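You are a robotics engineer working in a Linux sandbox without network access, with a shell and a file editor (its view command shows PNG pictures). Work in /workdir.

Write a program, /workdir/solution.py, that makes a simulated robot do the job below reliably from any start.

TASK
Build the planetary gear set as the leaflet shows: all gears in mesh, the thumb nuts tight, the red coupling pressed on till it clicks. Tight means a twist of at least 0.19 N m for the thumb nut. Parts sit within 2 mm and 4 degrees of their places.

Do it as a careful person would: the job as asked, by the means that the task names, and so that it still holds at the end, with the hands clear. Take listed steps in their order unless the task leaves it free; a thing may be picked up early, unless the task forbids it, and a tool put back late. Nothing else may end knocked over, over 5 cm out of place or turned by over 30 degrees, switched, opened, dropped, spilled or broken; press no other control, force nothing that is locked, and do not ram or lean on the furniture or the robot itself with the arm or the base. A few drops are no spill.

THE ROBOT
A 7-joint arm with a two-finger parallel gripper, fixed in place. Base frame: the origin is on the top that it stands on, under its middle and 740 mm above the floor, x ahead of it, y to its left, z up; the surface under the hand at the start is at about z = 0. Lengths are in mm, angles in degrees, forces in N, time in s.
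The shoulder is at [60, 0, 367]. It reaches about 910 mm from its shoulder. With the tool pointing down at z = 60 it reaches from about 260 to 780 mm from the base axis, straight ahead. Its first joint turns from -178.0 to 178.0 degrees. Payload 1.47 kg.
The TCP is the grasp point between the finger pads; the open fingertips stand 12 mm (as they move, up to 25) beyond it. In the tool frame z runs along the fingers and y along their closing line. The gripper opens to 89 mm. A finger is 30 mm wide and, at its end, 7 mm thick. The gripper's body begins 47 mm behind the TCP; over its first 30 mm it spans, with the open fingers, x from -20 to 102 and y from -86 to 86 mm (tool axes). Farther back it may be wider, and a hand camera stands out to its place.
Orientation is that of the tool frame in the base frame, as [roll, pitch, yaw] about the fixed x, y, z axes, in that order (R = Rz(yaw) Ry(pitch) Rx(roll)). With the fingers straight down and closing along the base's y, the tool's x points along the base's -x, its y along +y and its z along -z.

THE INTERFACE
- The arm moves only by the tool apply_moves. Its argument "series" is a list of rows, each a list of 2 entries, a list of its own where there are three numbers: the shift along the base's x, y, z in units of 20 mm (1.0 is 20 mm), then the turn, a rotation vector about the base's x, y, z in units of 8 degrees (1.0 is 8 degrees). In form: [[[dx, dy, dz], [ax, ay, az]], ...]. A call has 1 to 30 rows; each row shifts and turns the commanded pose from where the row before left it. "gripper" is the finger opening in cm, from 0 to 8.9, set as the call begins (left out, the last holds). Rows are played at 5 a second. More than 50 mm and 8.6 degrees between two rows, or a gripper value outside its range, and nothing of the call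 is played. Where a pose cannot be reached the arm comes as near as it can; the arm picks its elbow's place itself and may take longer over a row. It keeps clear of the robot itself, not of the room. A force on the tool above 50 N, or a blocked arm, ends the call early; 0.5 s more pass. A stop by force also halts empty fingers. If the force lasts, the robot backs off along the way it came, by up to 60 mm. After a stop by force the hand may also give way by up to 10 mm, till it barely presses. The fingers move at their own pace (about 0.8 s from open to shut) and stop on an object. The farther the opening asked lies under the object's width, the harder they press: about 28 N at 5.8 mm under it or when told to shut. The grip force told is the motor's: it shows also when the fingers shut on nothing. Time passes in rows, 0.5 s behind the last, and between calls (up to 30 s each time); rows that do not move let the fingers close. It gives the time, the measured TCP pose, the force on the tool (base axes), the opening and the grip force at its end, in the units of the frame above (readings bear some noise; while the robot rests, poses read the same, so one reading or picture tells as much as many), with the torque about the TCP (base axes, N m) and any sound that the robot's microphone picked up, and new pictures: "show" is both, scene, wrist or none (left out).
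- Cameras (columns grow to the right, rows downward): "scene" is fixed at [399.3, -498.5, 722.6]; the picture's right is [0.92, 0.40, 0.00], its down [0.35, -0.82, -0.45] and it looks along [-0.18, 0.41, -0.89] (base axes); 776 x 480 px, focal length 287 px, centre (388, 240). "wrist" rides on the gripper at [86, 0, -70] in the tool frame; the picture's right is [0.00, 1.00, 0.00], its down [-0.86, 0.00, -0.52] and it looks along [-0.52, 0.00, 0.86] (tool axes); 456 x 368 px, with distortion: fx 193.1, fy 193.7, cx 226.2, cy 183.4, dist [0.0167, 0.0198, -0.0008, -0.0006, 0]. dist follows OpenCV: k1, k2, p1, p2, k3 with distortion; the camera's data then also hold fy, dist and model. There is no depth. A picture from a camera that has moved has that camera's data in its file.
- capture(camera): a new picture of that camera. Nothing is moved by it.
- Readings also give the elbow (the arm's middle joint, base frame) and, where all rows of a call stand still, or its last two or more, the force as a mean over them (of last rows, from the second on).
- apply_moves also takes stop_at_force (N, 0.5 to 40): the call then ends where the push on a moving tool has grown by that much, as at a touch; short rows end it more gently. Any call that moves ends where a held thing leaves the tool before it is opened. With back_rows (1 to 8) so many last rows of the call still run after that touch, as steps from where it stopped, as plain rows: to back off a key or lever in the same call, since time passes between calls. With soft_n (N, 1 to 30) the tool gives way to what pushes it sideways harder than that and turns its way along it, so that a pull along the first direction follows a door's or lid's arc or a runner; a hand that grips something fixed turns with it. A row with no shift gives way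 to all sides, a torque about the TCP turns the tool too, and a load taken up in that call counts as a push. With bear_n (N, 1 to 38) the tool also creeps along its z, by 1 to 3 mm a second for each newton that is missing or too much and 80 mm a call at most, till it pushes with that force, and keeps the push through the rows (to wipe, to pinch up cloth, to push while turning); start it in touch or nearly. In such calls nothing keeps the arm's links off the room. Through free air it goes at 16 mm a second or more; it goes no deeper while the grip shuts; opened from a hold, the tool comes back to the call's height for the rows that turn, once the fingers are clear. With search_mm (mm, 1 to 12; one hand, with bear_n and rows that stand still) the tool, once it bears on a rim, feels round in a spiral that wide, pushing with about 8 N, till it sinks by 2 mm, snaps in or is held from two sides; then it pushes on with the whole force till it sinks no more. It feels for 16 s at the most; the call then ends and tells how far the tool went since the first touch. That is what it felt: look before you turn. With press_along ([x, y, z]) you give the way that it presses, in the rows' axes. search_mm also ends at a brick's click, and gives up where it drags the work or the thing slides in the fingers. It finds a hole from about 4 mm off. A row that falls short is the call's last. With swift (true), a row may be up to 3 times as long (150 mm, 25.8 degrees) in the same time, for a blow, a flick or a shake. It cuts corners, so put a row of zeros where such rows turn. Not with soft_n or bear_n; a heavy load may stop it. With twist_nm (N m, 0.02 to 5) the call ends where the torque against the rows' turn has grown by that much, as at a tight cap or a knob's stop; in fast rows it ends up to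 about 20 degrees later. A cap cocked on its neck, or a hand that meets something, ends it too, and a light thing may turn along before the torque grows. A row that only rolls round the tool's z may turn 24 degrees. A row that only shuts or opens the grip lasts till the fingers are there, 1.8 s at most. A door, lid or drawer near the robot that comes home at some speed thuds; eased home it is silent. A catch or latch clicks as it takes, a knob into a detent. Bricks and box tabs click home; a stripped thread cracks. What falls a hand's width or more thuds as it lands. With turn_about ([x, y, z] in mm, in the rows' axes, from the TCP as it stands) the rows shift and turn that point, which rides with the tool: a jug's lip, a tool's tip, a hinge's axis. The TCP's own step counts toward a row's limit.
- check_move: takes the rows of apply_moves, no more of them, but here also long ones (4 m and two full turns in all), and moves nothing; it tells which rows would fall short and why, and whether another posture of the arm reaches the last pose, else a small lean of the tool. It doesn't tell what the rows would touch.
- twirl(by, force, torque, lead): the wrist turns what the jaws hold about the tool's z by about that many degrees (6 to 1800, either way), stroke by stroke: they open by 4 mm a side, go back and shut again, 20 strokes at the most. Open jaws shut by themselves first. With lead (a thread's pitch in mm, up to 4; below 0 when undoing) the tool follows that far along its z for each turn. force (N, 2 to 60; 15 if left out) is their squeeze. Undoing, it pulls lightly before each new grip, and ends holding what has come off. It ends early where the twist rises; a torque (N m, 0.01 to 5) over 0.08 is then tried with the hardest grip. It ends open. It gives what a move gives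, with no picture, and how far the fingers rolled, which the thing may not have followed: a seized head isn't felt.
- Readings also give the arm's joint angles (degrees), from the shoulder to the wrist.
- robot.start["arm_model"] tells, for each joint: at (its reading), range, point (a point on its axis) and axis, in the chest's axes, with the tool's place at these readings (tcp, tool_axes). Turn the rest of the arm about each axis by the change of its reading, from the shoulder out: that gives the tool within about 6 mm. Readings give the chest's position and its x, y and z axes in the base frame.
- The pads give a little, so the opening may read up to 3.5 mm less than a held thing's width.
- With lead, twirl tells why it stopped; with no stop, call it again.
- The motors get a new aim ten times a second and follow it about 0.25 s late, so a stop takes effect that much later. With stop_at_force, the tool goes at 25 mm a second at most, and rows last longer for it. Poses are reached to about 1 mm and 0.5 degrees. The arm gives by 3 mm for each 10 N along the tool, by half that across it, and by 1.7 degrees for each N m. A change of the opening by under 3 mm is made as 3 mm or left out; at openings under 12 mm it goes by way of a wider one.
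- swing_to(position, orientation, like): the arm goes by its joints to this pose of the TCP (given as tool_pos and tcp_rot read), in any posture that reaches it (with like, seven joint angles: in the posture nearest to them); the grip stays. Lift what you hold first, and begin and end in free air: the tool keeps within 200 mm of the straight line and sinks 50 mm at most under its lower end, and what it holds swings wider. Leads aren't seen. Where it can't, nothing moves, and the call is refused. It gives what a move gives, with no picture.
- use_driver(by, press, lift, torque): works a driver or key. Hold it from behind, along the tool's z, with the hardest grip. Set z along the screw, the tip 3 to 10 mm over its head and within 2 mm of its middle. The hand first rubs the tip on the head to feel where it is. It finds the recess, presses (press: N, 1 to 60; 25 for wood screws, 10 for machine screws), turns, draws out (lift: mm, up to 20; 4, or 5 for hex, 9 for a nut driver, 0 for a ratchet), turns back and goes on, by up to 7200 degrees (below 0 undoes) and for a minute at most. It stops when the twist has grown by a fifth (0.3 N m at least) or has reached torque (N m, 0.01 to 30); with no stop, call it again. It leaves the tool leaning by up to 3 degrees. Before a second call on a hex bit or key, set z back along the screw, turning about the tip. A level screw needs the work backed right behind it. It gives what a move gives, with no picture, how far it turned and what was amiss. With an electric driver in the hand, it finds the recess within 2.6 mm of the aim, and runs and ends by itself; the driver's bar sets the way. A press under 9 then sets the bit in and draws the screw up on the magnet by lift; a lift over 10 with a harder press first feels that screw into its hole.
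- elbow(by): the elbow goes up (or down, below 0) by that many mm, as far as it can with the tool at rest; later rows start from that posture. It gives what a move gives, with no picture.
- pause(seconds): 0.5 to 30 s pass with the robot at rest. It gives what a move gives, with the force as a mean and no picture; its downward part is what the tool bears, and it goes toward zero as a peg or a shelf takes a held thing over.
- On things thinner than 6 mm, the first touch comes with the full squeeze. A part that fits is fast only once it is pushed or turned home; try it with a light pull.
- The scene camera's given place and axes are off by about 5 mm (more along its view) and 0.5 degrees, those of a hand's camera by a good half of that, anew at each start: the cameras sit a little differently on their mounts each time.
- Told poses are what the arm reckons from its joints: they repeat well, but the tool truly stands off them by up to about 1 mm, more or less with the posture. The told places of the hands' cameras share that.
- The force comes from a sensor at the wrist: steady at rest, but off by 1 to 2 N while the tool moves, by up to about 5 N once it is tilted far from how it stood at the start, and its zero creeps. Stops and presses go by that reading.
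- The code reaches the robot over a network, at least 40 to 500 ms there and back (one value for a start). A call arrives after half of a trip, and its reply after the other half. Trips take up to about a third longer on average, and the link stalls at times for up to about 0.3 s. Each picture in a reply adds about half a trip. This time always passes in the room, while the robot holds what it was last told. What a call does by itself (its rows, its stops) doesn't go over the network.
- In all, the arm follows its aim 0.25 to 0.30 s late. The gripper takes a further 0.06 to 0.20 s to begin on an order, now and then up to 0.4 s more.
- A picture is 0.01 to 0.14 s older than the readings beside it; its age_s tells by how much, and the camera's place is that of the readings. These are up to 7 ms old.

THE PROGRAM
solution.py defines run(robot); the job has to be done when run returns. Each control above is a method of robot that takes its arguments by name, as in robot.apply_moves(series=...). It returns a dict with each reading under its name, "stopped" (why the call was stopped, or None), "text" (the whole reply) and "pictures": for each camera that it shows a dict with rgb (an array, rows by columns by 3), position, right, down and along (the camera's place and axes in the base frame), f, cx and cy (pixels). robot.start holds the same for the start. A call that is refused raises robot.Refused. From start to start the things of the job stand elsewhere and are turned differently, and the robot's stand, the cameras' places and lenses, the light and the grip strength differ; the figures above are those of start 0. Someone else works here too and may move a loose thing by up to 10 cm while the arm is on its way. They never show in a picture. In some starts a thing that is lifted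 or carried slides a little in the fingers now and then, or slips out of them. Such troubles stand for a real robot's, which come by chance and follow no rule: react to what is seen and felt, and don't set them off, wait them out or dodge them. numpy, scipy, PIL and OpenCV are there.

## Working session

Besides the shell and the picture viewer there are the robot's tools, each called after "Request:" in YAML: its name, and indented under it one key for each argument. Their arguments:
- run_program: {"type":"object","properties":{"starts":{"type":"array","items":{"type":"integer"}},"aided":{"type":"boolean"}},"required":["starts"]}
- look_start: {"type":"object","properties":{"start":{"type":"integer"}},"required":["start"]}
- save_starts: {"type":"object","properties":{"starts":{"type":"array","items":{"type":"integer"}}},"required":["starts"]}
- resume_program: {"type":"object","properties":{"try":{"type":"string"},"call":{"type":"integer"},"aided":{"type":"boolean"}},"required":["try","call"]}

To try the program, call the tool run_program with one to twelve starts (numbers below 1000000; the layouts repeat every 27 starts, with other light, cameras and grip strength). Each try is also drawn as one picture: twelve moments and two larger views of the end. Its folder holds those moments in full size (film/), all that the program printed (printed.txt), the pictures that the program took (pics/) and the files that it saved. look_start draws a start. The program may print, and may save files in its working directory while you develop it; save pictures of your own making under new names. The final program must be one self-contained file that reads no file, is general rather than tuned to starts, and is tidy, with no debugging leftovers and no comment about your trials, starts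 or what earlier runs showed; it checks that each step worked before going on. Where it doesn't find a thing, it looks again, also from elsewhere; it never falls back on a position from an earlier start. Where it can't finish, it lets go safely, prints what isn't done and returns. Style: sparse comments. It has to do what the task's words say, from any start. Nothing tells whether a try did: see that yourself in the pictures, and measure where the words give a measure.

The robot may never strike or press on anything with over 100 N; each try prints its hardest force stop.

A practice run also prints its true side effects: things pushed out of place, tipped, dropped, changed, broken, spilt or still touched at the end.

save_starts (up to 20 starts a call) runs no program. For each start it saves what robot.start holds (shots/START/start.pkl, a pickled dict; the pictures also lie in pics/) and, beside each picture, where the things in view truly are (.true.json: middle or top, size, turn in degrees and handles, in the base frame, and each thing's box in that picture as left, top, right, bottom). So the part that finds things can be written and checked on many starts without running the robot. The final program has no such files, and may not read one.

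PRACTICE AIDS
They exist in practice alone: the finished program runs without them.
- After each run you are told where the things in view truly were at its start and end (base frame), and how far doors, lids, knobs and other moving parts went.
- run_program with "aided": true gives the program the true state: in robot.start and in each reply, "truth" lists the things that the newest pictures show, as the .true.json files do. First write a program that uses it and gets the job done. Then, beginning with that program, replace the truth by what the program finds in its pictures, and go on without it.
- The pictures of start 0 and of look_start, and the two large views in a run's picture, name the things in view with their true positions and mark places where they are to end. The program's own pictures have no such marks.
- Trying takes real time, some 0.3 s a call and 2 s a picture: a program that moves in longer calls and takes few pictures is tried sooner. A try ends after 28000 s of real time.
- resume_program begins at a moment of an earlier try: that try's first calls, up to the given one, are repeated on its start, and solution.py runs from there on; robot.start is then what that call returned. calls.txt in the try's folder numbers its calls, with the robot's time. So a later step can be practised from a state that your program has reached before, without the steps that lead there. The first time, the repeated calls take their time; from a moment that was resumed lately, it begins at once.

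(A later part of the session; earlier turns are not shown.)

```bash
cd /workdir && cat src/c_arm.py && sed -n 1,250p src/d_plan.py
```

```text
# ---------------------------------------------------------------- the arm

FINGERS_DOWN = np.diag([1.0, -1.0, -1.0])
STILL = [[0, 0, 0], [0, 0, 0]]


def hand_pose(p, heading, tilt=0.0):
    """Fingers down, the camera toward the heading, the fingertips tilted toward it."""
    return Pose(np.array(p, float), spin(heading) @ turn([0, -tilt, 0]) @ FINGERS_DOWN)


def heading_of(pose):
    return bearing(pose.R[:, 1]) + 90


def line(a, b, step=40.0, angle=8.0):
    shift, rotation = b.p - a.p, turn_between(a.R, b.R)
    count = int(max(np.linalg.norm(shift) / step, np.linalg.norm(rotation) / angle)) + 1
    return [a.moved(shift * k / count, rotation * k / count) for k in range(1, count + 1)]


class Arm:
    def __init__(self, robot):
        self.robot, self.mount, self.heard = robot, np.zeros(6), ""
        self.note(robot.start)
        model = robot.start["arm_model"]
        chest = Pose(np.array(robot.start["chest position"]), np.array(robot.start["chest axes"]).T)
        self.links = (chest(model["point"]), np.array(model["axis"]) @ chest.R.T, np.array(model["at"]))
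        self.link_tool = Pose(chest(model["tcp"]), self.pose.R)
        self.limits = np.array(model["range"])
        self.shoulder = self.links[0][1]

    def note(self, reply):
        rotation = Rotation.from_euler("xyz", reply["tcp_rot"], degrees=True).as_matrix()
        self.pose = Pose(np.array(reply["tool_pos"], float), rotation)
        self.force, self.moment = np.array(reply["wrist_force"]), np.array(reply["moment"])
        self.joints, self.opening = np.array(reply["joint angles"]), reply["opening"]
        self.stopped, self.reply = reply["stopped"], reply
        self.heard += str(reply.get("heard", ""))

    def call(self, name, **arguments):
        try:
            self.note(getattr(self.robot, name)(**arguments))
        except self.robot.Refused as refusal:
            raise Trouble(f"{name} was refused: {refusal}") from refusal

    def azimuth(self, p):
        return bearing(p - self.shoulder)

    def radius(self, p):
        return float(level_gap(p, self.shoulder))

    def spare_reach(self, pose):
        """How much farther the arm could stretch toward this pose."""
        wrist = pose.inverse()(self.shoulder) + (0, 0, 246.8)
        return 648.5 - float(np.hypot(wrist[2], np.hypot(*wrist[:2]) - 76))

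    def plain_posture(self, pose):
        """Joint angles for a pose, with the elbow straight above the line to the hand."""
        azimuth = self.azimuth(pose.p)
        q = np.array([azimuth, 20, 0, 110, 0, 50, wrap(azimuth - heading_of(pose))])
        for _ in range(80):
            frame, points, axes = Pose(np.zeros(3)), [], []
            for point, axis, angle in zip(*self.links[:2], q - self.links[2]):
                points.append(frame(point))
                axes.append(frame.R @ axis)
                rotation = turn(axis * angle)
                frame = frame @ Pose(point - rotation @ point, rotation)
            tool = frame @ self.link_tool
            error = np.r_[pose.p - tool.p, 300 * np.radians(turn_between(tool.R, pose.R))]
            if np.linalg.norm(error) < 0.1:
                break
            slopes = np.vstack([np.cross(axes, tool.p - points).T, 300 * np.array(axes).T])
            slopes[:, 2] = 0
            step = np.degrees(slopes.T @ np.linalg.solve(slopes @ slopes.T + 25 * np.eye(6), error))
            q = np.clip(q + step * min(1, 15 / abs(step).max()), *self.limits.T)
        return q

    def swing(self, pose):
        angles = Rotation.from_matrix(pose.R).as_euler("xyz", degrees=True)
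        self.call("swing_to", position=pose.p.tolist(), orientation=angles.tolist(),
                  like=self.plain_posture(pose).tolist())

    def arc(self, a, b, step=45.0):
        """Poses from a to b that go round the base and keep the last joint in its range."""
        def parts(pose):
            azimuth, heading = self.azimuth(pose.p), heading_of(pose)
            return (np.array([self.radius(pose.p), azimuth, pose.p[2], wrap(heading - azimuth)]),
                    spin(-heading) @ pose.R)

        (first, tilted), (last, tilt) = parts(a), parts(b)
        rotation = turn_between(tilted, tilt)

        def between(share):
            radius, azimuth, z, roll = first + (last - first) * share
            return Pose(polar(radius, azimuth, z) + self.shoulder * (1, 1, 0),
                        spin(azimuth + roll) @ turn(rotation * share) @ tilted)

        fine = [between(share) for share in np.linspace(0, 1, 9)]
        count = int(8 * max(max(np.linalg.norm(v.p - u.p) / step, np.linalg.norm(turn_between(u.R, v.R)) / 8.2)
                            for u, v in zip(fine, fine[1:]))) + 1
        return [between(k / count) for k in range(1, count + 1)]

    def rows(self, poses):
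        return [[((b.p - a.p) / 20).tolist(), (turn_between(a.R, b.R) / 8).tolist()]
                for a, b in zip([self.pose] + poses, poses)]

    def can_follow(self, poses):
        rows = self.rows(poses[::-1][::len(poses) // 25 + 1][::-1])
        return "every row is in reach" in self.robot.check_move(series=rows)["text"]

    def follow(self, poses, **options):
        """Plays a path; tells whether it ran to its end."""
        rows = self.rows([pose for a, b in zip([self.pose] + poses, poses) for pose in line(a, b, 48, 8.4)])
        for first in range(0, len(rows), 30):
            self.call("apply_moves", series=rows[first:first + 30], **options)
            if self.stopped:
                return False
        return True

    def move(self, pose, step=40.0, **options):
        return self.follow(line(self.pose, pose, step), **options)

    def settle(self, pose, within=0.5):
        for _ in range(3):
            there = (np.linalg.norm(pose.p - self.pose.p) < within
                     and np.linalg.norm(turn_between(self.pose.R, pose.R)) < 0.5)
            if there or not self.move(pose, stop_at_force=10):
                break

    def roll(self, angle, step=22.0, after=0, **options):
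        """Turns the upright hand on the spot, after so many rows of rest."""
        count = int(abs(angle) / step) + 1
        row = [[0, 0, 0], [0, 0, angle / count / 8]]
        self.call("apply_moves", series=[STILL] * after + [row] * count, **options)

    def wait(self, rows=1, **options):
        self.call("apply_moves", series=[STILL] * rows, **options)

    def grip(self, opening):
        self.wait(gripper=float(np.clip(opening / 10, 0, 8.9)))

    def look(self):
        self.wait(show="wrist")
        return View(self.reply["pictures"]["wrist"], self.mount, self.pose, self.opening)


# ---------------------------------------------------------------- the work place

def hand_boxes(opening):
    """Low and high corners of boxes around the hand, in the tool frame; the six of the fingers first."""
    y, z = opening / 2, tip_reach(opening)
    finger = [(15, y + 7.5, z - 9, z), (15, y + 13.5, z - 38, z - 9), (16, y + 22, z - 55, z - 38)]
    boxes = [[(-x, min(side * y, side * out), top), (x, max(side * y, side * out), tip)]
             for x, out, top, tip in finger for side in (-1, 1)]
    rest = [(-22, 22, max(y + 47, 64), -85, -30), (-34, 40, 64, -140, -45), (-60, -30, 36, -114, -66),
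            (74, 114, 26, -94, -51), (38, 80, 14, -117, -78), (-48, 48, 48, -200, -140),
            (-122, 50, 75, -300, -200)]
    return np.array(boxes + [[(x0, -half, z0), (x1, half, z1)] for x0, x1, half, z0, z1 in rest])


def corners(boxes):
    return np.vstack([grid(*box.T) for box in boxes])


def box_gap(pose, boxes, points):
    """The least distance between boxes and points, up to 25 mm."""
    local, least = (points - pose.p) @ pose.R, 25.0
    for low, high in boxes:
        near = local[(local[:, 2] > low[2] - least) & (local[:, 2] < high[2] + least)]
        if len(near):
            outside = np.maximum(np.maximum(low - near, near - high), 0)
            least = min(least, float(np.sqrt(np.einsum("ij,ij->i", outside, outside).min())))
    return least


def stand_points():
    """The robot's own plate, pedestal and column."""
    plate = grid(np.linspace(-137, 137, 35), np.linspace(-128, 213, 43), [65, 82, 100])
    plate = plate[(plate[:, 2] == 100) | (abs(plate[:, 0]) > 136) | (abs(plate[:, 1] - 42.5) > 170)]
    angles = np.arange(0, 360, 5.0)
    return np.vstack([plate] + [polar(110, angles, z) for z in range(0, 65, 8)]
                     + [polar(65, angles, z) + (60, 0, 0) for z in range(100, 400, 20)])


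def leaflet_points():
    """The leaflet's stand, with its foot along x and its face leaning back along y."""
    points = grid(np.arange(-210, 211, 7.0), np.arange(0, 197, 7.0), np.arange(0, 267, 7.0))
    x, y, z = points.T
    return points[(y > 0.51 * z - 4) & (y < 197 - 0.22 * z) & ((y < 0.51 * z + 3) | (abs(x) == 210))]


# The height of each part's foot: when it is home, where the hand lets go of it,
# up to which it is caught and cannot fall, and just clear of what it fits into.
HEIGHTS = {"ring": (22, 24.8, 29.5, 32), "bush": (7, 7, 13.3, 19), "pin": (5, 5, 13.2, 19),
           "planet": (22, 22, 48, 60), "sun": (13, 13, 21, 32), "cover": (48, 48, 62, 87),
           "nut": (53, 60, 62.5, 70), "coupling": (69.3, 76.3, 79, 87)}
MAP_TICKS = np.arange(-960, 960, 4.0)
# Ratings of what is seen, and how crisp the edges of a part are from close by if it rests as supposed.
SURE, DOUBTFUL, STRAY = 0.95, 0.62, 0.36
CRISP = {"pin": 0.29, "sun": 0.29, "planet": 0.43}


class Site:
    """The bench, the carrier, the parts built onto it (in its frame) and the loose parts."""

    def __init__(self, carrier):
        self.carrier, self.built, self.loose, self.racks = carrier, [], [], []
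        self.stand, self.leaflet, self.bumps, self.hints = stand_points(), np.zeros((0, 3)), [], []
        self.margins = np.full((len(MAP_TICKS),) * 2, 99, np.float32)

    def assembly(self, without=None):
        shape = SHAPES["carrier"]
        for part in self.built:
            shape = shape if part is without else shape.plus(part.shape, part.pose)
        return shape

    def seat(self, kind, index=0):
        """Where a part belongs in the carrier's frame; gears are turned so as to mesh."""
        spots = {"pin": PIN_SPOTS, "planet": PIN_SPOTS, "nut": POST_SPOTS}.get(kind, np.zeros((1, 3)))
        yaw, way = 0.0, bearing(PIN_SPOTS[index])
        if kind in ("planet", "sun"):
            yaw = way + (self.built[0].pose.yaw - way) * TEETH["ring"] / TEETH["planet"]
        if kind == "sun":
            yaw = way + (180 - (yaw - way - 180) * TEETH["planet"]) / TEETH["sun"]
        return Pose(spots[index] + UP * HEIGHTS[kind][0], spin(yaw))

    def wanted(self, kind):
        return COUNTS[kind] - sum(part.kind == kind for part in self.built)

    def count(self, kind, least=0.0):
        return sum(thing.kind == kind and thing.score > least for thing in self.loose)

    def things(self):
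        """All that is known to be on the bench, in the base frame."""
        built = [Thing(part.kind, self.carrier @ part.pose) for part in self.built]
        return [Thing("carrier", self.carrier)] + built + self.racks + self.loose

    def obstacles(self, without=(), near=None):
        points = np.vstack([self.stand, self.leaflet] + self.bumps
                           + [thing.skin for thing in self.things() if thing not in without])
        return points if near is None else points[level_gap(points, near) < 400]

    def margin(self, points):
        """How far the points lie inside the bare bench; below zero over its edge or a strange thing."""
        return View.sample(self.margins, (points[..., 1::-1] - MAP_TICKS[0]) / 4)

    def vacant(self, spot, but=None):
        return (all(other is but or level_gap(other.skin, spot).min() > 7 for other in self.loose)
                and (level_gap(self.leaflet, spot) > 14).all())

    def footprint(self, inside, *outsides):
        """Where on the map some points fall best on a strange thing and others on the bench, and how well."""
        def best(centres, yaws):
            share = lambda zone, yaw: ramp(self.margin(centres[:, None] + zone @ spin(yaw).T), -6, 6).mean(1)
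            scores = np.array([(1 - share(inside, yaw)) * np.prod([share(zone, yaw) for zone in outsides], 0)
                               for yaw in yaws])
            i, j = np.unravel_index(scores.argmax(), scores.shape)
            return centres[j], yaws[i], scores[i, j]

        centre, yaw, _ = best(unit(self.carrier.p) * 480 + disc(450, 10), np.arange(0, 360, 5.0))
        centre, yaw, score = best(centre + disc(16, 1.5), yaw + np.arange(-5, 5.1, 0.5))
        return Pose(centre, spin(yaw)), score

    def find_furniture(self, views):
        """Places the leaflet, whose drawings must not be taken for parts, and the rack."""
        row = lambda half, *ys: grid(np.linspace(-half, half, 10), ys, [0])
        pose, score = self.footprint(row(200, 6, 50, 120), row(200, -6, -14), grid([-245, -222, 222, 245], [8], [0]))
        if score > 0.6:
            self.leaflet = pose(leaflet_points() - (0, 5, 0))
            for view in views:
                view.hide(self.leaflet[self.leaflet[:, 2] > 15])
        pose, _ = self.footprint(row(90, -12, 0, 12), row(90, -28), row(90, 28), grid([-110, 110], [-30, 0, 30], [0]))
        shape = SHAPES["rack"]
        pose = edge_search(views, shape, spun(pose, range(-6, 7)), disc(12, 1.5))
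        pose = edge_fit(views, shape, pose, freedom(2, 2, yaw=1))
        if edge_scores(views, shape, pose)[0] > 0.4:
            self.racks = [Thing("rack", pose)]

    def survey(self, views, dismissed):
        """Maps the bare bench and finds the parts that are still wanted."""
        points = grid(MAP_TICKS, MAP_TICKS, [0])
        bare = np.max([view.sample(view.colours[BENCH], view.pixel(points))
                       * (level_gap(points, view.eye) < 2.5 * view.eye[2]) for view in views], 0) > 0.6
        bare = cv2.morphologyEx(bare.reshape(self.margins.shape).astype(np.uint8), cv2.MORPH_OPEN, np.ones((3, 3)))

        def draw_margins(things):
            known = np.zeros_like(bare)
            for thing in things:
                known[tuple(np.clip((thing.skin[:, :2].T - MAP_TICKS[0] + 2) // 4, 0, len(known) - 1).astype(int))] = 1
            image = cv2.medianBlur(bare | cv2.dilate(known, np.ones((5, 5))), 3)
            self.margins = 4 * (cv2.distanceTransform(image, cv2.DIST_L2, 3)
                                - cv2.distanceTransform(1 - image, cv2.DIST_L2, 3))

        def bench_around(spot, radius):
            return float((self.margin(spot + polar(radius, np.arange(0, 360, 10.0))) > 0).mean())

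        def plausible(spot, radius):
            aside = np.cross(unit(self.carrier.p), spot)[2]
            on_carrier = abs(self.carrier.inverse()(spot)[:2]).max() < 72
            return abs(aside) < 420 and not on_carrier and self.vacant(spot) and bench_around(spot, radius + 22) > 0.3

        def missing(kind):
            return self.count(kind) < self.wanted(kind)

        self.loose = []
        draw_margins([Thing("carrier", self.carrier)])
        self.find_furniture(views)
        for least in (SURE, DOUBTFUL):
            draw_margins(self.things())
            found = [thing for kind in filter(missing, COUNTS)
                     for thing in detect(views, kind, unit(self.carrier.p) * 500, plausible)]
            for thing in found:
                reach = level_gap(thing.skin, thing.middle).max()
                hemmed = max(0.8 - bench_around(thing.middle, reach + 10), 0)
                thing.score -= 0.05 + hemmed if thing.lying else hemmed * (least < SURE)
                thing.score -= 0.3 * sum(other.kind == thing.kind and level_gap(other.middle, thing.middle) < 8
                                         and abs(other.pose.lean - thing.pose.lean) < 10 for other in dismissed)
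            for thing in sorted(found, key=lambda thing: -thing.score):
                if thing.score > least and missing(thing.kind) and self.vacant(thing.middle):
                    self.loose.append(thing)
        self.hints = sorted((thing for thing in found if self.vacant(thing.middle)), key=lambda thing: -thing.score)
        draw_margins(self.things())


# ---------------------------------------------------------------- planning

# Where a part can be gripped from the sides, best first: the width, and from where to where along its axis.
BARRELS = {"ring": [(15.7, 0, 14)], "bush": [(24, 7.5, 14.4), (18, 0, 7.5)], "pin": [(12, 17, 48), (20, 9, 16.2)],
           "planet": [(22, 14, 24.6), (42, 0, 14)], "sun": [(12, 25, 67.5), (34, 10, 24)], "cover": [(30, 6, 17.6)],
           "nut": [(25, 13, 23.4), (14, 0, 12)], "coupling": [(28, 0, 19.6)]}
# Where it can be gripped by two flat faces: their radius and their heights.
FACES = {"bush": [(9, 0, 15)], "pin": [(4.5, 0, 50)], "planet": [(11, 0, 25), (20, 0, 14)],
         "sun": [(4.5, 0, 69), (16, 10, 24)], "cover": [(45, 0, 6)], "nut": [(7, 0, 24)], "coupling": [(13, 0, 26)]}
# How far above its foot the fingertips have to stay while it is fitted.
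CLEAR = {"ring": 0.7, "bush": 8.5, "pin": 33, "planet": 15.4, "sun": 37, "cover": 8.3, "nut": 9, "coupling": 5}
# From what lean it still falls upright.
TIPPING = {"bush": 20, "planet": 25, "cover": 40, "nut": 10, "coupling": 25}
RING_WALL = 56.8
# The cost of a hold that can slide a part but not lift it.
SLIDING = 1000
TURNS = np.array([spin(angle) for angle in range(0, 360, 10)])


@dataclass
class Hold:
    """A part's attitude in the tool frame, with the places that its foot can have there."""
    width: float
    R: np.ndarray
    feet: np.ndarray
    costs: np.ndarray


@dataclass
class Grasp:
    tool: Pose
    hover: Pose
    held: Pose
    width: float
    opening: float
    cost: float


def hand_bottom(attitude, opening):
    """The height of the hand's lowest point from the TCP, with a margin for its body."""
    heights = corners(hand_boxes(opening)) @ attitude[2]
    return min(heights[:16].min(), heights[16:].min() - 3)


def hand_gaps(boxes, points, feet, most):
    """The distance between boxes and points that are given from a part's foot, for each place of that foot."""
    least = np.full(len(feet), most)
    for low, high in boxes:
        near = points[((points > low - most - feet.max(0)) & (points < high + most - feet.min(0))).all(1)]
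        squares = 0
        for k in range(3):
            values, index = np.unique(feet[:, k], return_inverse=True)
            local = (near[:, k] + values[:, None]).astype(np.float32)
            squares = squares + (np.maximum(np.maximum(low[k] - local, local - high[k]), 0) ** 2)[index]
        least = np.minimum(least, np.sqrt(squares.min(1, initial=most ** 2)))
    return least


def let_down(R, lean):
    """The hand's attitude that gives a lean to a part whose attitude in the tool frame is R."""
    axis = FINGERS_DOWN @ R[:, 2]
    way = int(abs(axis[1]) > 0.7)
    attitude = turn(polar(wrap(lean - np.degrees(np.arctan2(axis[way], axis[2]))), 90 * way + 90)) @ FINGERS_DOWN
    return attitude if lean else turn(np.degrees(np.cross(attitude @ R[:, 2], UP))) @ attitude


def let_go_costs(kind, R, width, feet):
    """For each lean at which a held part can be let go, the cost of that and of what it settles into."""
    leans = {lean: 0.6 * lean + 6 * bool(lean) for lean in range(0, TIPPING.get(kind, 0) + 1, 5)}
    leans.update({lean: max(40 + 0.5 * lean, 1.3 * lean - 32) for lean, _ in RESTS[kind] if lean})
```

```bash
cd /workdir && sed -n 250,470p src/d_plan.py
```

```text
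    leans.update({lean: max(40 + 0.5 * lean, 1.3 * lean - 32) for lean, _ in RESTS[kind] if lean})
    leans.update({100: 95} if 90 in leans else {})
    for lean in {*leans, *(-lean for lean in leans)}:
        attitude = let_down(R, lean)
        tilt = Pose(0, -attitude).lean
        if tilt < 66:
            fall = feet @ attitude[2] + (SHAPES[kind].skin @ (attitude @ R)[2]).min() - hand_bottom(attitude, width + 6)
            yield lean, np.where(fall < (7 if lean or kind in TIPPING else 0),
                                 leans[abs(lean)] + 0.1 * tilt + 0.5 * max(tilt - 45, 0) + 3 * np.maximum(fall, 0), np.inf)


def contacts(kind):
    """Ways to put a part between the pads: width, attitude in the tool frame, middle points of contact and cost."""
    for rank, (width, first, last) in enumerate(BARRELS[kind]):
        for swivel, side in product(range(-180, 180, 5), (RING_WALL, -RING_WALL) if kind == "ring" else (0,)):
            yield width, FINGERS_DOWN @ turn([0, swivel, 0]), grid([0], [side], np.arange(first, last, 0.5)), 8 * rank
    for (radius, first, last), side in product(FACES.get(kind, ()), (90, -90)):
        yield last - first, turn([side, 0, 0]), disc(radius, 2) + UP * (first + last) / 2, 25


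@cache
def holds(kind):
    """All holds that bite well enough and from which the part can be set down."""
    found, skin = [], SHAPES[kind].skin
    for width, R, spots, cost in contacts(kind):
        reach, centre = tip_reach(width), spots.mean(0)
        span = np.linalg.norm(spots - centre, axis=1).max()
        xs, depths = np.arange(-60, 61, 2.5), centre[2] - CLEAR[kind] + np.arange(-60, 60) * 1.3
        feet = grid(xs[abs(xs) < span + 13], [0], reach - depths[(depths > -span) & (depths < 24)]) - R @ centre
        x, _, z = np.moveaxis(spots @ R.T + feet[:, None], -1, 0)
        bitten = (abs(x) < 13.5) & (z < reach + 0.01) & (z > reach - 32)
        bite = np.minimum(bitten.sum(1) / 2, 30)
        x, depth = ((bitten * each).sum(1) / np.maximum(bitten.sum(1), 1) for each in (x, reach - z))
        tips = hand_bottom(R.T, width) - feet @ R[:, 2]
        fits = (R[2, 2] < -0.93) & (tips > CLEAR[kind] - 0.1) & (cost == 0)
        # Held near the pads' edge, the bush gets past the posts.
        aside = 10 * (kind == "bush") * fits
        costs = (cost + 15 * ~fits + 2.5 * np.maximum(12 - bite, 0) - 0.2 * bite + 0.3 * abs(x - aside)
                 + 2 * np.maximum(abs(x) - 10, 0) + 2 * np.maximum(6 - depth, 0) - 0.02 * depth
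                 + SLIDING * (kind == "ring") * ((R[2, 2] > -0.999) | (bite < 10.5)))
        costs += np.min([each for _, each in let_go_costs(kind, R, width, feet)] + [np.inf + 0 * costs], 0)
        good = np.isfinite(costs) & (bite >= 5) & (depth > 2)
        if good.any() and kind != "ring":
            good[good] = hand_gaps(hand_boxes(width + 1.6), skin @ R.T, feet[good], 1.0) > 0.5
        if good.any():
            found.append(Hold(width, R, feet[good], costs[good]))
    return found


class Planner:
    def __init__(self, arm, site):
        self.arm, self.site = arm, site

    def reach_cost(self, tool):
        spare, roll = self.arm.spare_reach(tool), abs(wrap(heading_of(tool) - self.arm.azimuth(tool.p)))
        if not 8 < spare < 488 or roll > 145:
            return np.inf
        sideways = np.cross(polar(1, self.arm.azimuth(tool.p)), tool.axis)[2]
        return 0.5 * max(30 - spare, 0) + 0.3 * max(spare - 440, 0) + 0.06 * roll + 15 * abs(sideways)

    def room_cost(self, tools, opening, obstacles):
        boxes = hand_boxes(opening)
        gap = min(box_gap(tool, boxes, obstacles) for tool in tools)
        if gap < 1:
            return np.inf
        points = tools[0](corners(boxes))
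        overhang = np.maximum(8 - self.site.margin(points) - 0.4 * points[:, 2], 0)
        return 3 * max(8 - gap, 0) + min(1.5 * overhang[:48].max(), 30) + min(0.3 * overhang[48:].max(), 25)

    def attitudes(self, thing):
        """The holds on a part with the hand's attitudes for them and their least costs, cheapest first."""
        axis = thing.pose.axis
        frames = tilting(axis) @ spin(bearing(axis) if thing.lying else self.arm.azimuth(thing.middle)) @ TURNS
        options = []
        for hold in holds(thing.kind):
            hands = frames @ hold.R.T
            tilts, slants = np.degrees(np.arccos(np.clip(-hands[:, 2, 2], -1, 1))), abs(hands[:, 2, 1])
            steady = (hands * self.arm.pose.R).sum((1, 2)) > 2.989
            costs = 0.25 * tilts + 4 * (tilts > 2) + 40 * slants - 4 * steady
            options += [(costs[k] + hold.costs.min(), costs[k], hold, hands[k]) for k in np.flatnonzero(tilts < 63)]
        return sorted(options, key=lambda option: option[0])

    def grasps(self, thing, without=(), count=6, bound=SLIDING / 2):
        """The best few grasps that are in reach and clear of everything else."""
        obstacles, foot, found = self.site.obstacles([thing, *without], thing.middle), thing.pose.p, []
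        close = obstacles[(level_gap(obstacles, thing.middle) < thing.shape.radius + 45) & (obstacles[:, 2] < 100)]
        top = max(thing.skin[:, 2].max(), close[:, 2].max(initial=0) * thing.stray)
        for least, cost, hold, R in self.attitudes(thing):
            if least > bound:
                break
            costs = hold.costs + cost + self.reach_cost(Pose(foot - R @ hold.feet[hold.costs.argmin()], R))
            good = (costs < bound) & (foot[2] - hold.feet @ R[2] + hand_bottom(R, hold.width) > 0.5)
            if not good.any():
                continue
            fingers = np.vstack([hand_boxes(hold.width + extra)[:4] for extra in (0, 4)])
            gaps = hand_gaps(fingers, (close - foot) @ R, hold.feet[good], 5.0)
            best = np.argmin(costs[good] - 3 * gaps + 1e6 * (gaps < 1))
            if gaps[best] < 1:
                continue
            held = Pose(hold.feet[good][best], hold.R)
            tool = Pose(foot - R @ held.p, R)
            back = -tool.axis * max(top + 14 - tool([0, 0, 25])[2], 30) / -tool.axis[2]
            path = [tool.moved(back * share) for share in (0, 0.25, 0.5, 1)]
            path += [path[3].moved(UP * z) for z in (30, 60) if self.arm.radius(tool.p) < 330]
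            cost, extra = min((self.room_cost(path, hold.width + extra, obstacles) + cost, extra)
                              for extra, cost in ((14, 0), (7, 8), (4, 25)))
            cost += costs[good][best]
            if cost < bound and np.isfinite(self.reach_cost(path[3])):
                found.append(Grasp(tool, path[3], held, hold.width, hold.width + extra, cost))
                found = sorted(found, key=lambda grasp: grasp.cost)[:count]
                bound = found[-1].cost if len(found) == count else bound
        return found

    def lookouts(self, spot):
        """Free poses of the hand from which its camera sees a spot from five well spread directions."""
        obstacles, options = self.site.obstacles(near=spot), []
        floor = max(obstacles[(level_gap(obstacles, spot) < 60) & (obstacles[:, 2] < 99), 2].max(initial=0) + 25, 75)
        boxes = hand_boxes(89)
        for roll, tilt, distance in product(range(-135, 136, 45), range(-30, 46, 15), (70, 95, 125, 160)):
            tool = hand_pose(spot, self.arm.azimuth(spot) + roll, tilt)
            tool = tool.moved(-tool.R @ (30, 0, distance))
            way, points = unit(tool([86, 0, -70]) - spot), tool(corners(boxes))
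            cost = 0.3 * self.reach_cost(tool) + 0.15 * distance + 0.1 * abs(tilt) + 200 * max(0.8 - way[2], 0)
            cost += 0.3 * max((30 - self.site.margin(points) - 0.4 * points[:, 2]).max(), 0)
            if np.isfinite(cost) and points[:, 2].min() > floor and box_gap(tool, boxes, obstacles) > 15:
                options.append((tool, way, cost))
        chosen = []
        apart = lambda way: min([40] + [np.degrees(np.arccos(min(way @ other, 1))) for _, other, _ in chosen])
        while options and len(chosen) < 5:
            chosen.append(options.pop(int(np.argmax([apart(way) - cost for _, way, cost in options]))))
        return sorted((tool for tool, _, _ in chosen), key=lambda tool: wrap(heading_of(tool) - self.arm.azimuth(spot)))

    def fitting(self, held, width, seat):
        """The best pose of the hand for putting the held part onto its seat, as a turn about the seat's axis."""
        if held.pose.lean < 158:
            return None
        step = PERIODS[held.kind] if held.kind in ("planet", "sun", "cover") else 4
        obstacles, best = self.site.obstacles(near=seat.p), (np.inf, None)
        lift = UP * (4 if held.kind == "ring" else 0.5)
        for angle in np.arange(0, 360, step):
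            tool = spun(seat, [angle])[0] @ held.pose.inverse()
            cost = self.reach_cost(tool) + 0.02 * np.linalg.norm(turn_between(tool.R, self.arm.pose.R))
            if cost < best[0]:
                tools = [tool.moved(lift + UP * height) for height in (0, 4, 12)]
                cost += self.room_cost(tools, width + 6, obstacles) + self.room_cost(tools[1:], width + 6, obstacles)
                best = min(best, (cost, angle), key=lambda pair: pair[0])
        return best[1]

    @staticmethod
    def rest_pose(held, width, lean, spot, heading):
        """The hand's pose that sets the held part on a spot with a given lean."""
        tool = Pose(np.zeros(3), spin(heading) @ let_down(held.pose.R, lean))
        part = Thing(held.kind, tool @ held.pose)
        return tool.moved((spot - part.middle) * (1, 1, 0) - UP * min(part.skin[:, 2].min(), hand_bottom(tool.R, width)))

    def resting_place(self, held, width, shunned, reachable):
        """The lean, a bare spot away from a shunned one, and the hand's heading for setting a part down."""
        arm, obstacles, centre = self.arm, self.site.obstacles(), self.site.carrier.p
        spots = np.vstack([polar(radius, arm.azimuth(centre) + np.arange(-45, 46, 3.0)) for radius in range(310, 660, 20)])
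        spots += arm.shoulder * (1, 1, 0)
        low = obstacles[obstacles[:, 2] < 70][::3]
        room = np.minimum(self.site.margin(spots), [level_gap(low, spot).min() for spot in spots])
        costs = 0.03 * level_gap(spots, centre) + 0.02 * level_gap(spots, arm.pose.p)
        costs += 60 * (level_gap(spots, arm.pose.p) < 50)
        if shunned is not None:
            costs += np.maximum(250 - level_gap(spots, shunned), 0)
        leans = sorted(let_go_costs(held.kind, held.pose.R, width, held.pose.p[None]), key=lambda option: option[1][0])
        best, place, tries = np.inf, None, 0
        for lean, (extra,) in leans:
            # A part that does not end upright has to lie so that the next grasp can raise it.
            lying = abs(lean) > 60
            spare = room - max(held.shape.radius, held.shape.height / 2 * lying)
            options = [(extra + costs[k] + 0.8 * max(45 - spare[k], 0), k, roll)
                       for k in np.flatnonzero(spare > 10) for roll in range(-135, 136, 27)]
            for cost, k, roll in sorted(options, key=lambda option: option[0] + 60 * lying * RANDOM.random()):
                if cost >= best or (place and tries > 40):
                    continue
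                option = (lean, spots[k], arm.azimuth(spots[k]) + roll)
                tool = self.rest_pose(held, width, *option)
                cost += self.reach_cost(tool)
                cost += self.room_cost([tool], width + 12, obstacles) if cost < best else 0
                if cost < best and lying:
                    tries += 1
                    again = self.grasps(Thing(held.kind, tool @ held.pose).settled(), count=1, bound=min(best - cost, 250))
                    cost += again[0].cost if again else 250
                if cost < best and reachable(tool):
                    best, place = cost, option
        if place is None:
            raise Trouble(f"there is no free spot for the {held.kind}")
        return place

    def nudge(self, thing):
        """A pose of the shut fingers on top of a part, and a shift that draws it out of its corner."""
        obstacles, skin, middle = self.site.obstacles([thing], thing.middle), thing.skin, thing.middle
        obstacles = obstacles[(level_gap(obstacles, middle) < 90) | (obstacles[:, 2] > 45)]
        walls, tools = obstacles[obstacles[:, 2] > skin[:, 2].min() + 3], []
        for roll, x, y in product(range(-135, 136, 15), (-12, 0, 12), (-6, 0, 6)):
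            tool = hand_pose(middle, self.arm.azimuth(middle) + roll)
            tool = tool.moved(tool.R @ (x, y, 0))
            under = skin[(abs(tool.inverse()(skin)[:, :2]) < (14, 8)).all(1), 2]
            if len(under) and np.isfinite(self.reach_cost(tool)):
                tool.p[2] = under.max() + tip_reach(5)
                tools.append((0.5 * np.hypot(x, y) + self.room_cost([tool], 5, obstacles), tool))
        tools = [pair for pair in sorted(tools, key=lambda pair: pair[0]) if np.isfinite(pair[0])][:30]
        roomy = lambda shift: level_gap(walls, middle + shift).min(initial=60) + 8 * RANDOM.random()
        for shift in sorted(polar(22, np.arange(0, 360, 20)), key=roomy, reverse=True):
            for _, tool in tools:
                if np.isfinite(self.room_cost([tool.moved(shift * k / 3) for k in (1, 2, 3)], 5, obstacles)):
                    return tool, shift
        return None

    def drag(self, ring):
        """A short way along which the ring can slide into easy reach."""
        obstacles, options = self.site.obstacles([ring], ring.middle), []
        for angle, length in product(range(0, 360, 15), range(25, 130, 10)):
            shift = polar(length, angle)
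            way = ring.middle + np.linspace(0.2, 1, 5)[:, None] * shift
            gap = min(self.site.margin(way).min(), min(level_gap(obstacles, spot).min() for spot in way)) - 65
            if 240 < self.arm.radius(way[-1]) < 745 and gap > 2:
                options.append((0.2 * length + max(20 - gap, 0), shift))
        return min(options, key=lambda option: option[0])[1] if options else None
```

```bash
cd /workdir && sed -n 1,340p src/e_job.py
```

```text
# ---------------------------------------------------------------- the job

STEPS = ([("ring", 0), ("bush", 0)] + [(kind, k) for kind in ("pin", "planet") for k in range(3)]
         + [("sun", 0), ("cover", 0)] + [("nut", k) for k in range(3)] + [("coupling", 0)])
# Views of the bench: the hand's distance from the base, its offset to the side, its height and its tilt.
SURVEY = [(200, 0, 150, -22), (290, 70, 190, 5), (290, -70, 190, 5), (440, -80, 190, 22), (440, 80, 190, 22),
          (630, 70, 190, 30), (630, -70, 190, 30), (430, 0, 300, 20)]
TWISTS = {"planet": (6, -6, 12, 3, -3), "sun": (6, -6, 12, -12, 3), "cover": (1.5, -1.5, 3, -3)}
TIGHT, TIGHTEN = 0.22, 0.27
STROKE = 100.0
# What hangs from the hand travels above the tallest loose part.
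LEVEL = 72


class Job:
    def __init__(self, robot):
        self.start, self.arm = robot.start, Arm(robot)
        self.site = Site(Pose(np.array([2000.0, 0, 0])))
        self.planner = Planner(self.arm, self.site)
        self.held, self.width = None, 0.0
        self.surveyed, self.lost, self.dismissed = False, [], []

    # -------- moving

    def raised(self, tool, level):
        """The pose, lifted till the hand and what it holds are above a level."""
        points = corners(hand_boxes(self.arm.opening))
        points = points if self.held is None else np.vstack([points, self.held.skin[::5]])
        return tool.moved(UP * max(level - tool(points)[:, 2].min(), 0))

    def gap(self, tool, obstacles, opening=None):
        gap = box_gap(tool, hand_boxes(opening or self.arm.opening), obstacles)
        if self.held is not None:
            gap = min(gap, Thing(self.held.kind, tool @ self.held.pose).gaps(obstacles).min())
        return gap

    def route(self, goal, opening=None, step=42.0):
        """Up, round at a height that clears all that is known, and down again."""
        arm, obstacles, best = self.arm, self.site.obstacles(), (-1, None)
        # The way round the leaflet leads over the middle of the bench.
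        middle = self.over_bench((arm.radius(arm.pose.p) + arm.radius(goal.p)) / 2, 0, 0, 0)
        for via, level in product(([], [middle]), range(LEVEL, 200, 12)):
            stops = [self.raised(tool, level) for tool in [arm.pose, *via, goal]]
            across = [self.raised(tool, level) for a, b in zip(stops, stops[1:]) for tool in arm.arc(a, b, step)]
            gap = min(self.gap(tool, obstacles, opening) for tool in stops[:1] + across)
            if gap > best[0]:
                best = (gap, line(arm.pose, stops[0], step) + across + line(across[-1], goal, step))
            if gap > 9:
                break
        return best[1]

    def check_motion(self):
        if self.held is not None and self.arm.opening < self.width - 4.5:
            self.lost.append(Thing(self.held.kind, self.arm.pose @ self.held.pose))
            self.held = None
            raise Slip(f"the {self.lost[-1].kind} slipped out of the fingers")

    def travel(self, goal, opening=None):
        arm = self.arm
        options = {} if opening is None else {"gripper": min(opening / 10, 8.9)}
        heavy = self.held is not None and self.held.kind == "ring"
        arrived = arm.follow(self.route(self.raised(goal, LEVEL - 4), opening, 20 if heavy else 42), **options)
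        self.check_motion()
        if arrived and np.linalg.norm(goal.p - arm.pose.p) > 3:
            self.feel(goal, 8)
        if not arrived or np.linalg.norm(goal.p - arm.pose.p) > 6:
            raise Trouble(f"the arm did not get through: {arm.stopped or 'out of reach'}")

    def feel(self, goal, force=5.0, step=5.0):
        """Moves until something is touched; tells how much of the way was left."""
        way = unit(goal.p - self.arm.pose.p)
        self.arm.move(goal, step, stop_at_force=force)
        self.check_motion()
        return float((goal.p - self.arm.pose.p) @ way)

    def withdraw(self, height):
        """Rises straight up, or first comes out from under the robot's own plate."""
        start, obstacles = self.arm.pose, self.site.obstacles(near=self.arm.pose.p)

        def way(shift):
            out = start.moved(shift)
            return (line(start, start.moved(UP * 3)) + line(start.moved(UP * 3), out, 12)
                    + line(out, out.moved(UP * (110 - shift[2])), 20))

        if min(self.gap(start.moved(UP * z), self.site.stand) for z in range(0, 110, 10)) < 5:
            headings = self.arm.azimuth(start.p) + np.arange(-90, 91, 30)
            shifts = [polar(*option) for option in product((20, 40, 65), headings, (4, 15, 30, 45))]
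            shifts += [UP * 3 - 55 * start.axis]
            path = way(max(shifts, key=lambda shift: -0.02 * np.linalg.norm(shift) + sum(
                min(self.gap(tool, obstacles), 7) - 7 for tool in way(shift))))
            self.arm.follow(path[:-1], stop_at_force=12)
        else:
            top = start.moved(UP * height)
            if not self.arm.follow(line(start, start.moved(UP * 12), 6) + [top]) and self.held is None:
                self.arm.move(top, stop_at_force=12)
        self.check_motion()

    def over_bench(self, radius, side, z, tilt):
        ahead = self.arm.azimuth(self.site.carrier.p)
        return hand_pose(self.arm.shoulder * (1, 1, 0) + polar(radius, ahead, z) + polar(side, ahead + 90), ahead, tilt)

    def straighten(self):
        """Brings the elbow and the wrist back to their plain posture once they have wandered off."""
        arm, home = self.arm, self.over_bench(420, 0, 330, 0)
        if abs(arm.joints[2]) > 40 or abs(arm.joints[4]) > 65:
            arm.follow(self.route(home))
            for _ in range(2):
                try:
                    arm.swing(home)
                    break
                except Trouble:
                    arm.call("elbow", by=150)
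            self.check_motion()

    # -------- looking

    def find_carrier(self):
        arm, pictures = self.arm, self.start["pictures"]
        views = [View(pictures["scene"]), View(pictures["wrist"], None, arm.pose, arm.opening)]
        arm.move(arm.pose.moved(UP * max(380 - arm.pose.p[2], 0)), gripper=8.9)
        for roll in (None, -90, 0, 90, 0):
            if roll is not None:
                azimuth = arm.azimuth(arm.pose.p)
                arm.swing(hand_pose(polar(330, azimuth, 400) + arm.shoulder * (1, 1, 0), azimuth + roll))
                arm.wait(show="both")
                views = [View(arm.reply["pictures"]["scene"]), arm.look()]
            score, spot = max((carrier_spot(view) for view in views), key=lambda found: found[0])
            if score > (0.65 if roll is None else 0.5):
                self.site.carrier = Pose(spot)
                arm.swing(self.over_bench(arm.radius(spot) - 30, 0, 330, 0))
                if self.place_carrier(range(0, 360, 3)):
                    return
        raise Trouble("the carrier was not found")

    def place_carrier(self, turns):
        """Finds the carrier anew from above its last place."""
        arm, site = self.arm, self.site
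        for roll in (0, 50):
            heading = arm.azimuth(site.carrier.p) + roll
            self.travel(hand_pose(site.carrier.p + UP * 215 - polar(45, heading), heading))
            view, shape = arm.look(), site.assembly()
            score, spot = carrier_spot(view)
            for centre in (spot, site.carrier.p):
                pose = edge_search([view], shape, spun(Pose(centre, site.carrier.R), turns), disc(16, 2))
                pose = edge_fit([view], shape, pose, freedom(3, 3, 3, yaw=3))
                if edge_scores([view], shape, pose)[0] > 0.45:
                    site.carrier = Pose(pose.p * (1, 1, 0), pose.R)
                    return True
        return False

    def calibrate(self):
        arm, site, views = self.arm, self.site, []
        for roll in (100, 0, -100):
            heading = arm.azimuth(site.carrier.p) + roll
            self.travel(hand_pose(site.carrier.p + UP * 100 - polar(15, heading), heading))
            views.append(arm.look())
        # Only the square outline tells the carrier's three thirds apart.
        score, mount, pose = max((fit_mount(views, pose) for pose in spun(site.carrier, (0, 120, 240))),
                                 key=lambda fit: fit[0])
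        if score < 0.42:
            raise Trouble("the pictures of the carrier do not agree")
        arm.mount, site.carrier = mount, pose

    def survey(self, shift=0):
        arm, site, views = self.arm, self.site, []
        self.straighten()
        stops = [(radius + shift, side, z, tilt) for radius, side, z, tilt in SURVEY]
        if self.lost:
            along, side, _ = spin(-arm.azimuth(site.carrier.p)) @ (self.lost[-1].middle - arm.shoulder)
            radius, tilt = np.clip(along - 70, 270, 700), np.interp(along, (300, 500, 800), (0, 15, 30))
            stops += [(radius, np.clip(side, -40, 40) + aside, 135, tilt) for aside in (-50, 50)]
        for stop in stops:
            self.travel(self.over_bench(*stop), 89)
            views.append(arm.look())
        before = self.lost[::-1] + [thing for thing in site.loose if thing.score > SURE and thing not in self.lost]
        site.survey(views, self.dismissed)
        self.surveyed, self.lost = True, []
        for old in before:
            expected = min(sum(thing.kind == old.kind for thing in before), site.wanted(old.kind))
            there = any(thing.score > SURE and level_gap(thing.middle, old.middle) < 10 for thing in site.loose)
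            if site.count(old.kind, SURE) < expected and not there:
                spots = [old.middle] + [site.carrier.p] * int(40 < level_gap(old.middle, site.carrier.p) < 170)
                if not any(self.hunt(old, spot) for spot in spots):
                    self.lost.append(old)

    def hunt(self, thing, spot):
        """Looks from all round for a part that may lie on or against other things; tells whether it was found."""
        arm, site, views = self.arm, self.site, []
        distance = level_gap(spot, site.carrier.p)
        spot = spot * (1, 1, 0) + UP * (15 + 0.4 * site.assembly().height * (distance < 60))
        for tool in self.planner.lookouts(spot):
            if arm.can_follow(self.route(tool, 89)):
                self.travel(tool, 89)
                views.append(arm.look())
        if len(views) < 2:
            return False
        if distance < 130 and not self.track(views) and self.place_carrier(range(-45, 46, 3)):
            self.track(views)
        known = [other for other in site.things() if other not in site.loose or other.score > SURE]
        stray = Hunt(views, thing.kind, spot, known).best()
        if stray.score < STRAY:
            return False
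        thing.pose, thing.score, thing.stray = stray.pose, stray.score + SURE, True
        others = [other for other in site.loose if other.score > SURE or level_gap(thing.skin, other.middle).min() > 10]
        rivals = [other for other in others if other.kind == thing.kind]
        if rivals and len(rivals) >= site.wanted(thing.kind):
            others.remove(min(rivals, key=lambda other: other.score))
        site.loose = [thing] + others
        return True

    def track(self, views):
        """Follows the carrier and the turn of the ring."""
        site, shape = self.site, self.site.assembly()
        if self.held is not None:
            shape = shape.behind(self.held.shape, site.carrier.inverse() @ views[0].tool @ self.held.pose)
        pose = edge_search(views, shape, [site.carrier], disc(4, 1))
        pose = edge_fit(views, shape, pose, freedom(2, 2, 1, yaw=2))
        if edge_scores(views, shape, pose)[0] < 0.3:
            return False
        site.carrier = pose
        if 0 < len(site.built) < 9:
            site.built[0].pose = self.match(views[0], site.built[0]).pose
        return True

    def match(self, view, part):
        """Draws a part of the assembly onto its edges."""
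        site, period = self.site, PERIODS.get(part.kind)
        shape = part.shape.behind(site.assembly(part), part.pose.inverse())
        turns = np.arange(-period / 2, period / 2, period / 12) if part.kind in TEETH else [0]
        pose = edge_search([view], shape, spun(site.carrier @ part.pose, turns), disc(1, 0.5))
        pose = edge_fit([view], shape, pose, freedom(0.4, 0.4, yaw=bool(period)), (1.5, 1.5))
        score = float(edge_scores([view], shape, pose)[0])
        return Thing(part.kind, Pose(part.pose.p, site.carrier.R.T @ pose.R), score)

    def inspect(self, seat):
        """Looks at a place on the carrier from up to three sides; yields the views."""
        arm, site = self.arm, self.site
        for roll in (0, -80, 80):
            spot = site.carrier(seat.p * (0.5, 0.5, 0))
            heading = arm.azimuth(spot) + roll
            tool = hand_pose(spot + UP * max(site.assembly().height + 45, seat.p[2] + 80) - polar(10, heading), heading, 5)
            self.travel(tool, 70)
            view = arm.look()
            if self.track([view]):
                yield view
            elif not self.place_carrier(range(-45, 46, 3)):
                raise Trouble("the carrier is not in its place")

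    def seated(self, kind, seat):
        """The part as it is seen on its seat, if it is there."""
        for view in self.inspect(seat):
            part = self.match(view, Thing(kind, seat))
            if part.score > 0.42:
                return part
        site, part = self.site, Thing(kind, self.site.carrier @ seat)
        self.lost = [thing for thing in self.lost if thing.kind != kind]
        if not self.hunt(part, part.pose.p):
            self.lost.append(part)
        elif np.linalg.norm(part.pose.p - site.carrier(seat.p)) < 1.5 and part.pose.lean < 4:
            site.loose.remove(part)
            return Thing(kind, Pose(seat.p, spin(part.pose.yaw - site.carrier.yaw)))
        return None

    def watch_hold(self, view):
        """Follows the held part, which may slide or swivel between the pads."""
        arm, held, tool, fits = self.arm, self.held, view.tool, hold_fits(view, self.held)
        rate = lambda seen: np.array([edge_scores([seen], held.shape, seen.tool @ fit)[0] for fit in fits])
        scores = rate(view)
        if scores[1] > scores[0] + 0.05:
            # Another background tells a true change from a chance likeness.
            arm.move(tool.moved(UP * 35))
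            self.check_motion()
            scores = (scores + 2 * rate(arm.look())) / 3
            self.feel(tool, 8)
        best = int(scores[1] > scores[0] + 0.04)
        self.held = Thing(held.kind, fits[best], float(scores[best]))

    # -------- handling

    def plan(self, thing, dragging=False):
        for grasp in self.planner.grasps(thing, bound=SLIDING * (0.5 + dragging)):
            if self.arm.can_follow(self.route(grasp.hover, grasp.opening) + [grasp.tool]):
                return grasp
        return None

    def dismiss(self, thing, why):
        self.dismissed.append(thing)
        self.site.bumps = []
        self.lost.append(thing)
        raise Trouble(f"the {thing.kind} {why}")

    def sight(self, thing):
        """Places a loose part and its neighbours exactly from close by."""
        views, site = [self.arm.look()], self.site
        for other in site.loose:
            if other is not thing and not other.stray and level_gap(other.middle, thing.middle) < 110:
                fit = appraise(views, other, 4)
                other.pose = fit.pose if fit.score > 1.05 else other.pose
        fit = appraise(views, thing, 6)
        for lean, foot in RESTS[thing.kind]:
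            rival = appraise(views, best_fit(views, thing.kind, thing.middle, lean, foot), 3)
            if rival.score > fit.score + 0.1 and site.vacant(rival.middle, thing):
                fit = rival
        edges = edge_scores(views, fit.shape, fit.pose)[0]
        if edges < CRISP.get(thing.kind, 0.5) or (edges < 0.45 and fit.score < 0.68):
            site.loose.remove(thing)
            if fit.score > 0.45 and self.hunt(thing, fit.middle):
                return
            if fit.score < SURE:
                self.dismiss(thing, "is not where it was seen")
            site.loose.append(thing)
        thing.pose = fit.pose

    def approach(self, thing, dragging=False):
        """Brings the open hand over a part; gives the grasp, if a closer look still leaves room for one."""
        arm = self.arm
        for looks in range(4):
            grasp = self.plan(thing, dragging)
            if grasp is None or (looks and np.linalg.norm(turn_between(arm.pose.R, grasp.tool.R)) < 15
                                 and np.linalg.norm(arm.pose.p - grasp.hover.p) < 20):
                break
            self.travel(grasp.hover, grasp.opening)
            if thing.stray or looks == 3:
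                break
            self.sight(thing)
        return grasp

    def fumbled(self, thing, grasp, why):
        """Keeps the next grasp away from where the fingertips have been."""
        tips = grid([-8, 8], np.array([-1, 1]) * (grasp.opening / 2 + 4), [tip_reach(grasp.opening)])
        self.site.bumps.append(self.arm.pose(tips))
        self.lost.append(thing)
        raise Trouble(f"the fingers {why} the {thing.kind}")

    def grasp(self, thing, grasp):
        arm = self.arm
        arm.move(grasp.hover, gripper=min(grasp.opening / 10, 8.9))
        # The ring needs all the depth that the bench allows.
```

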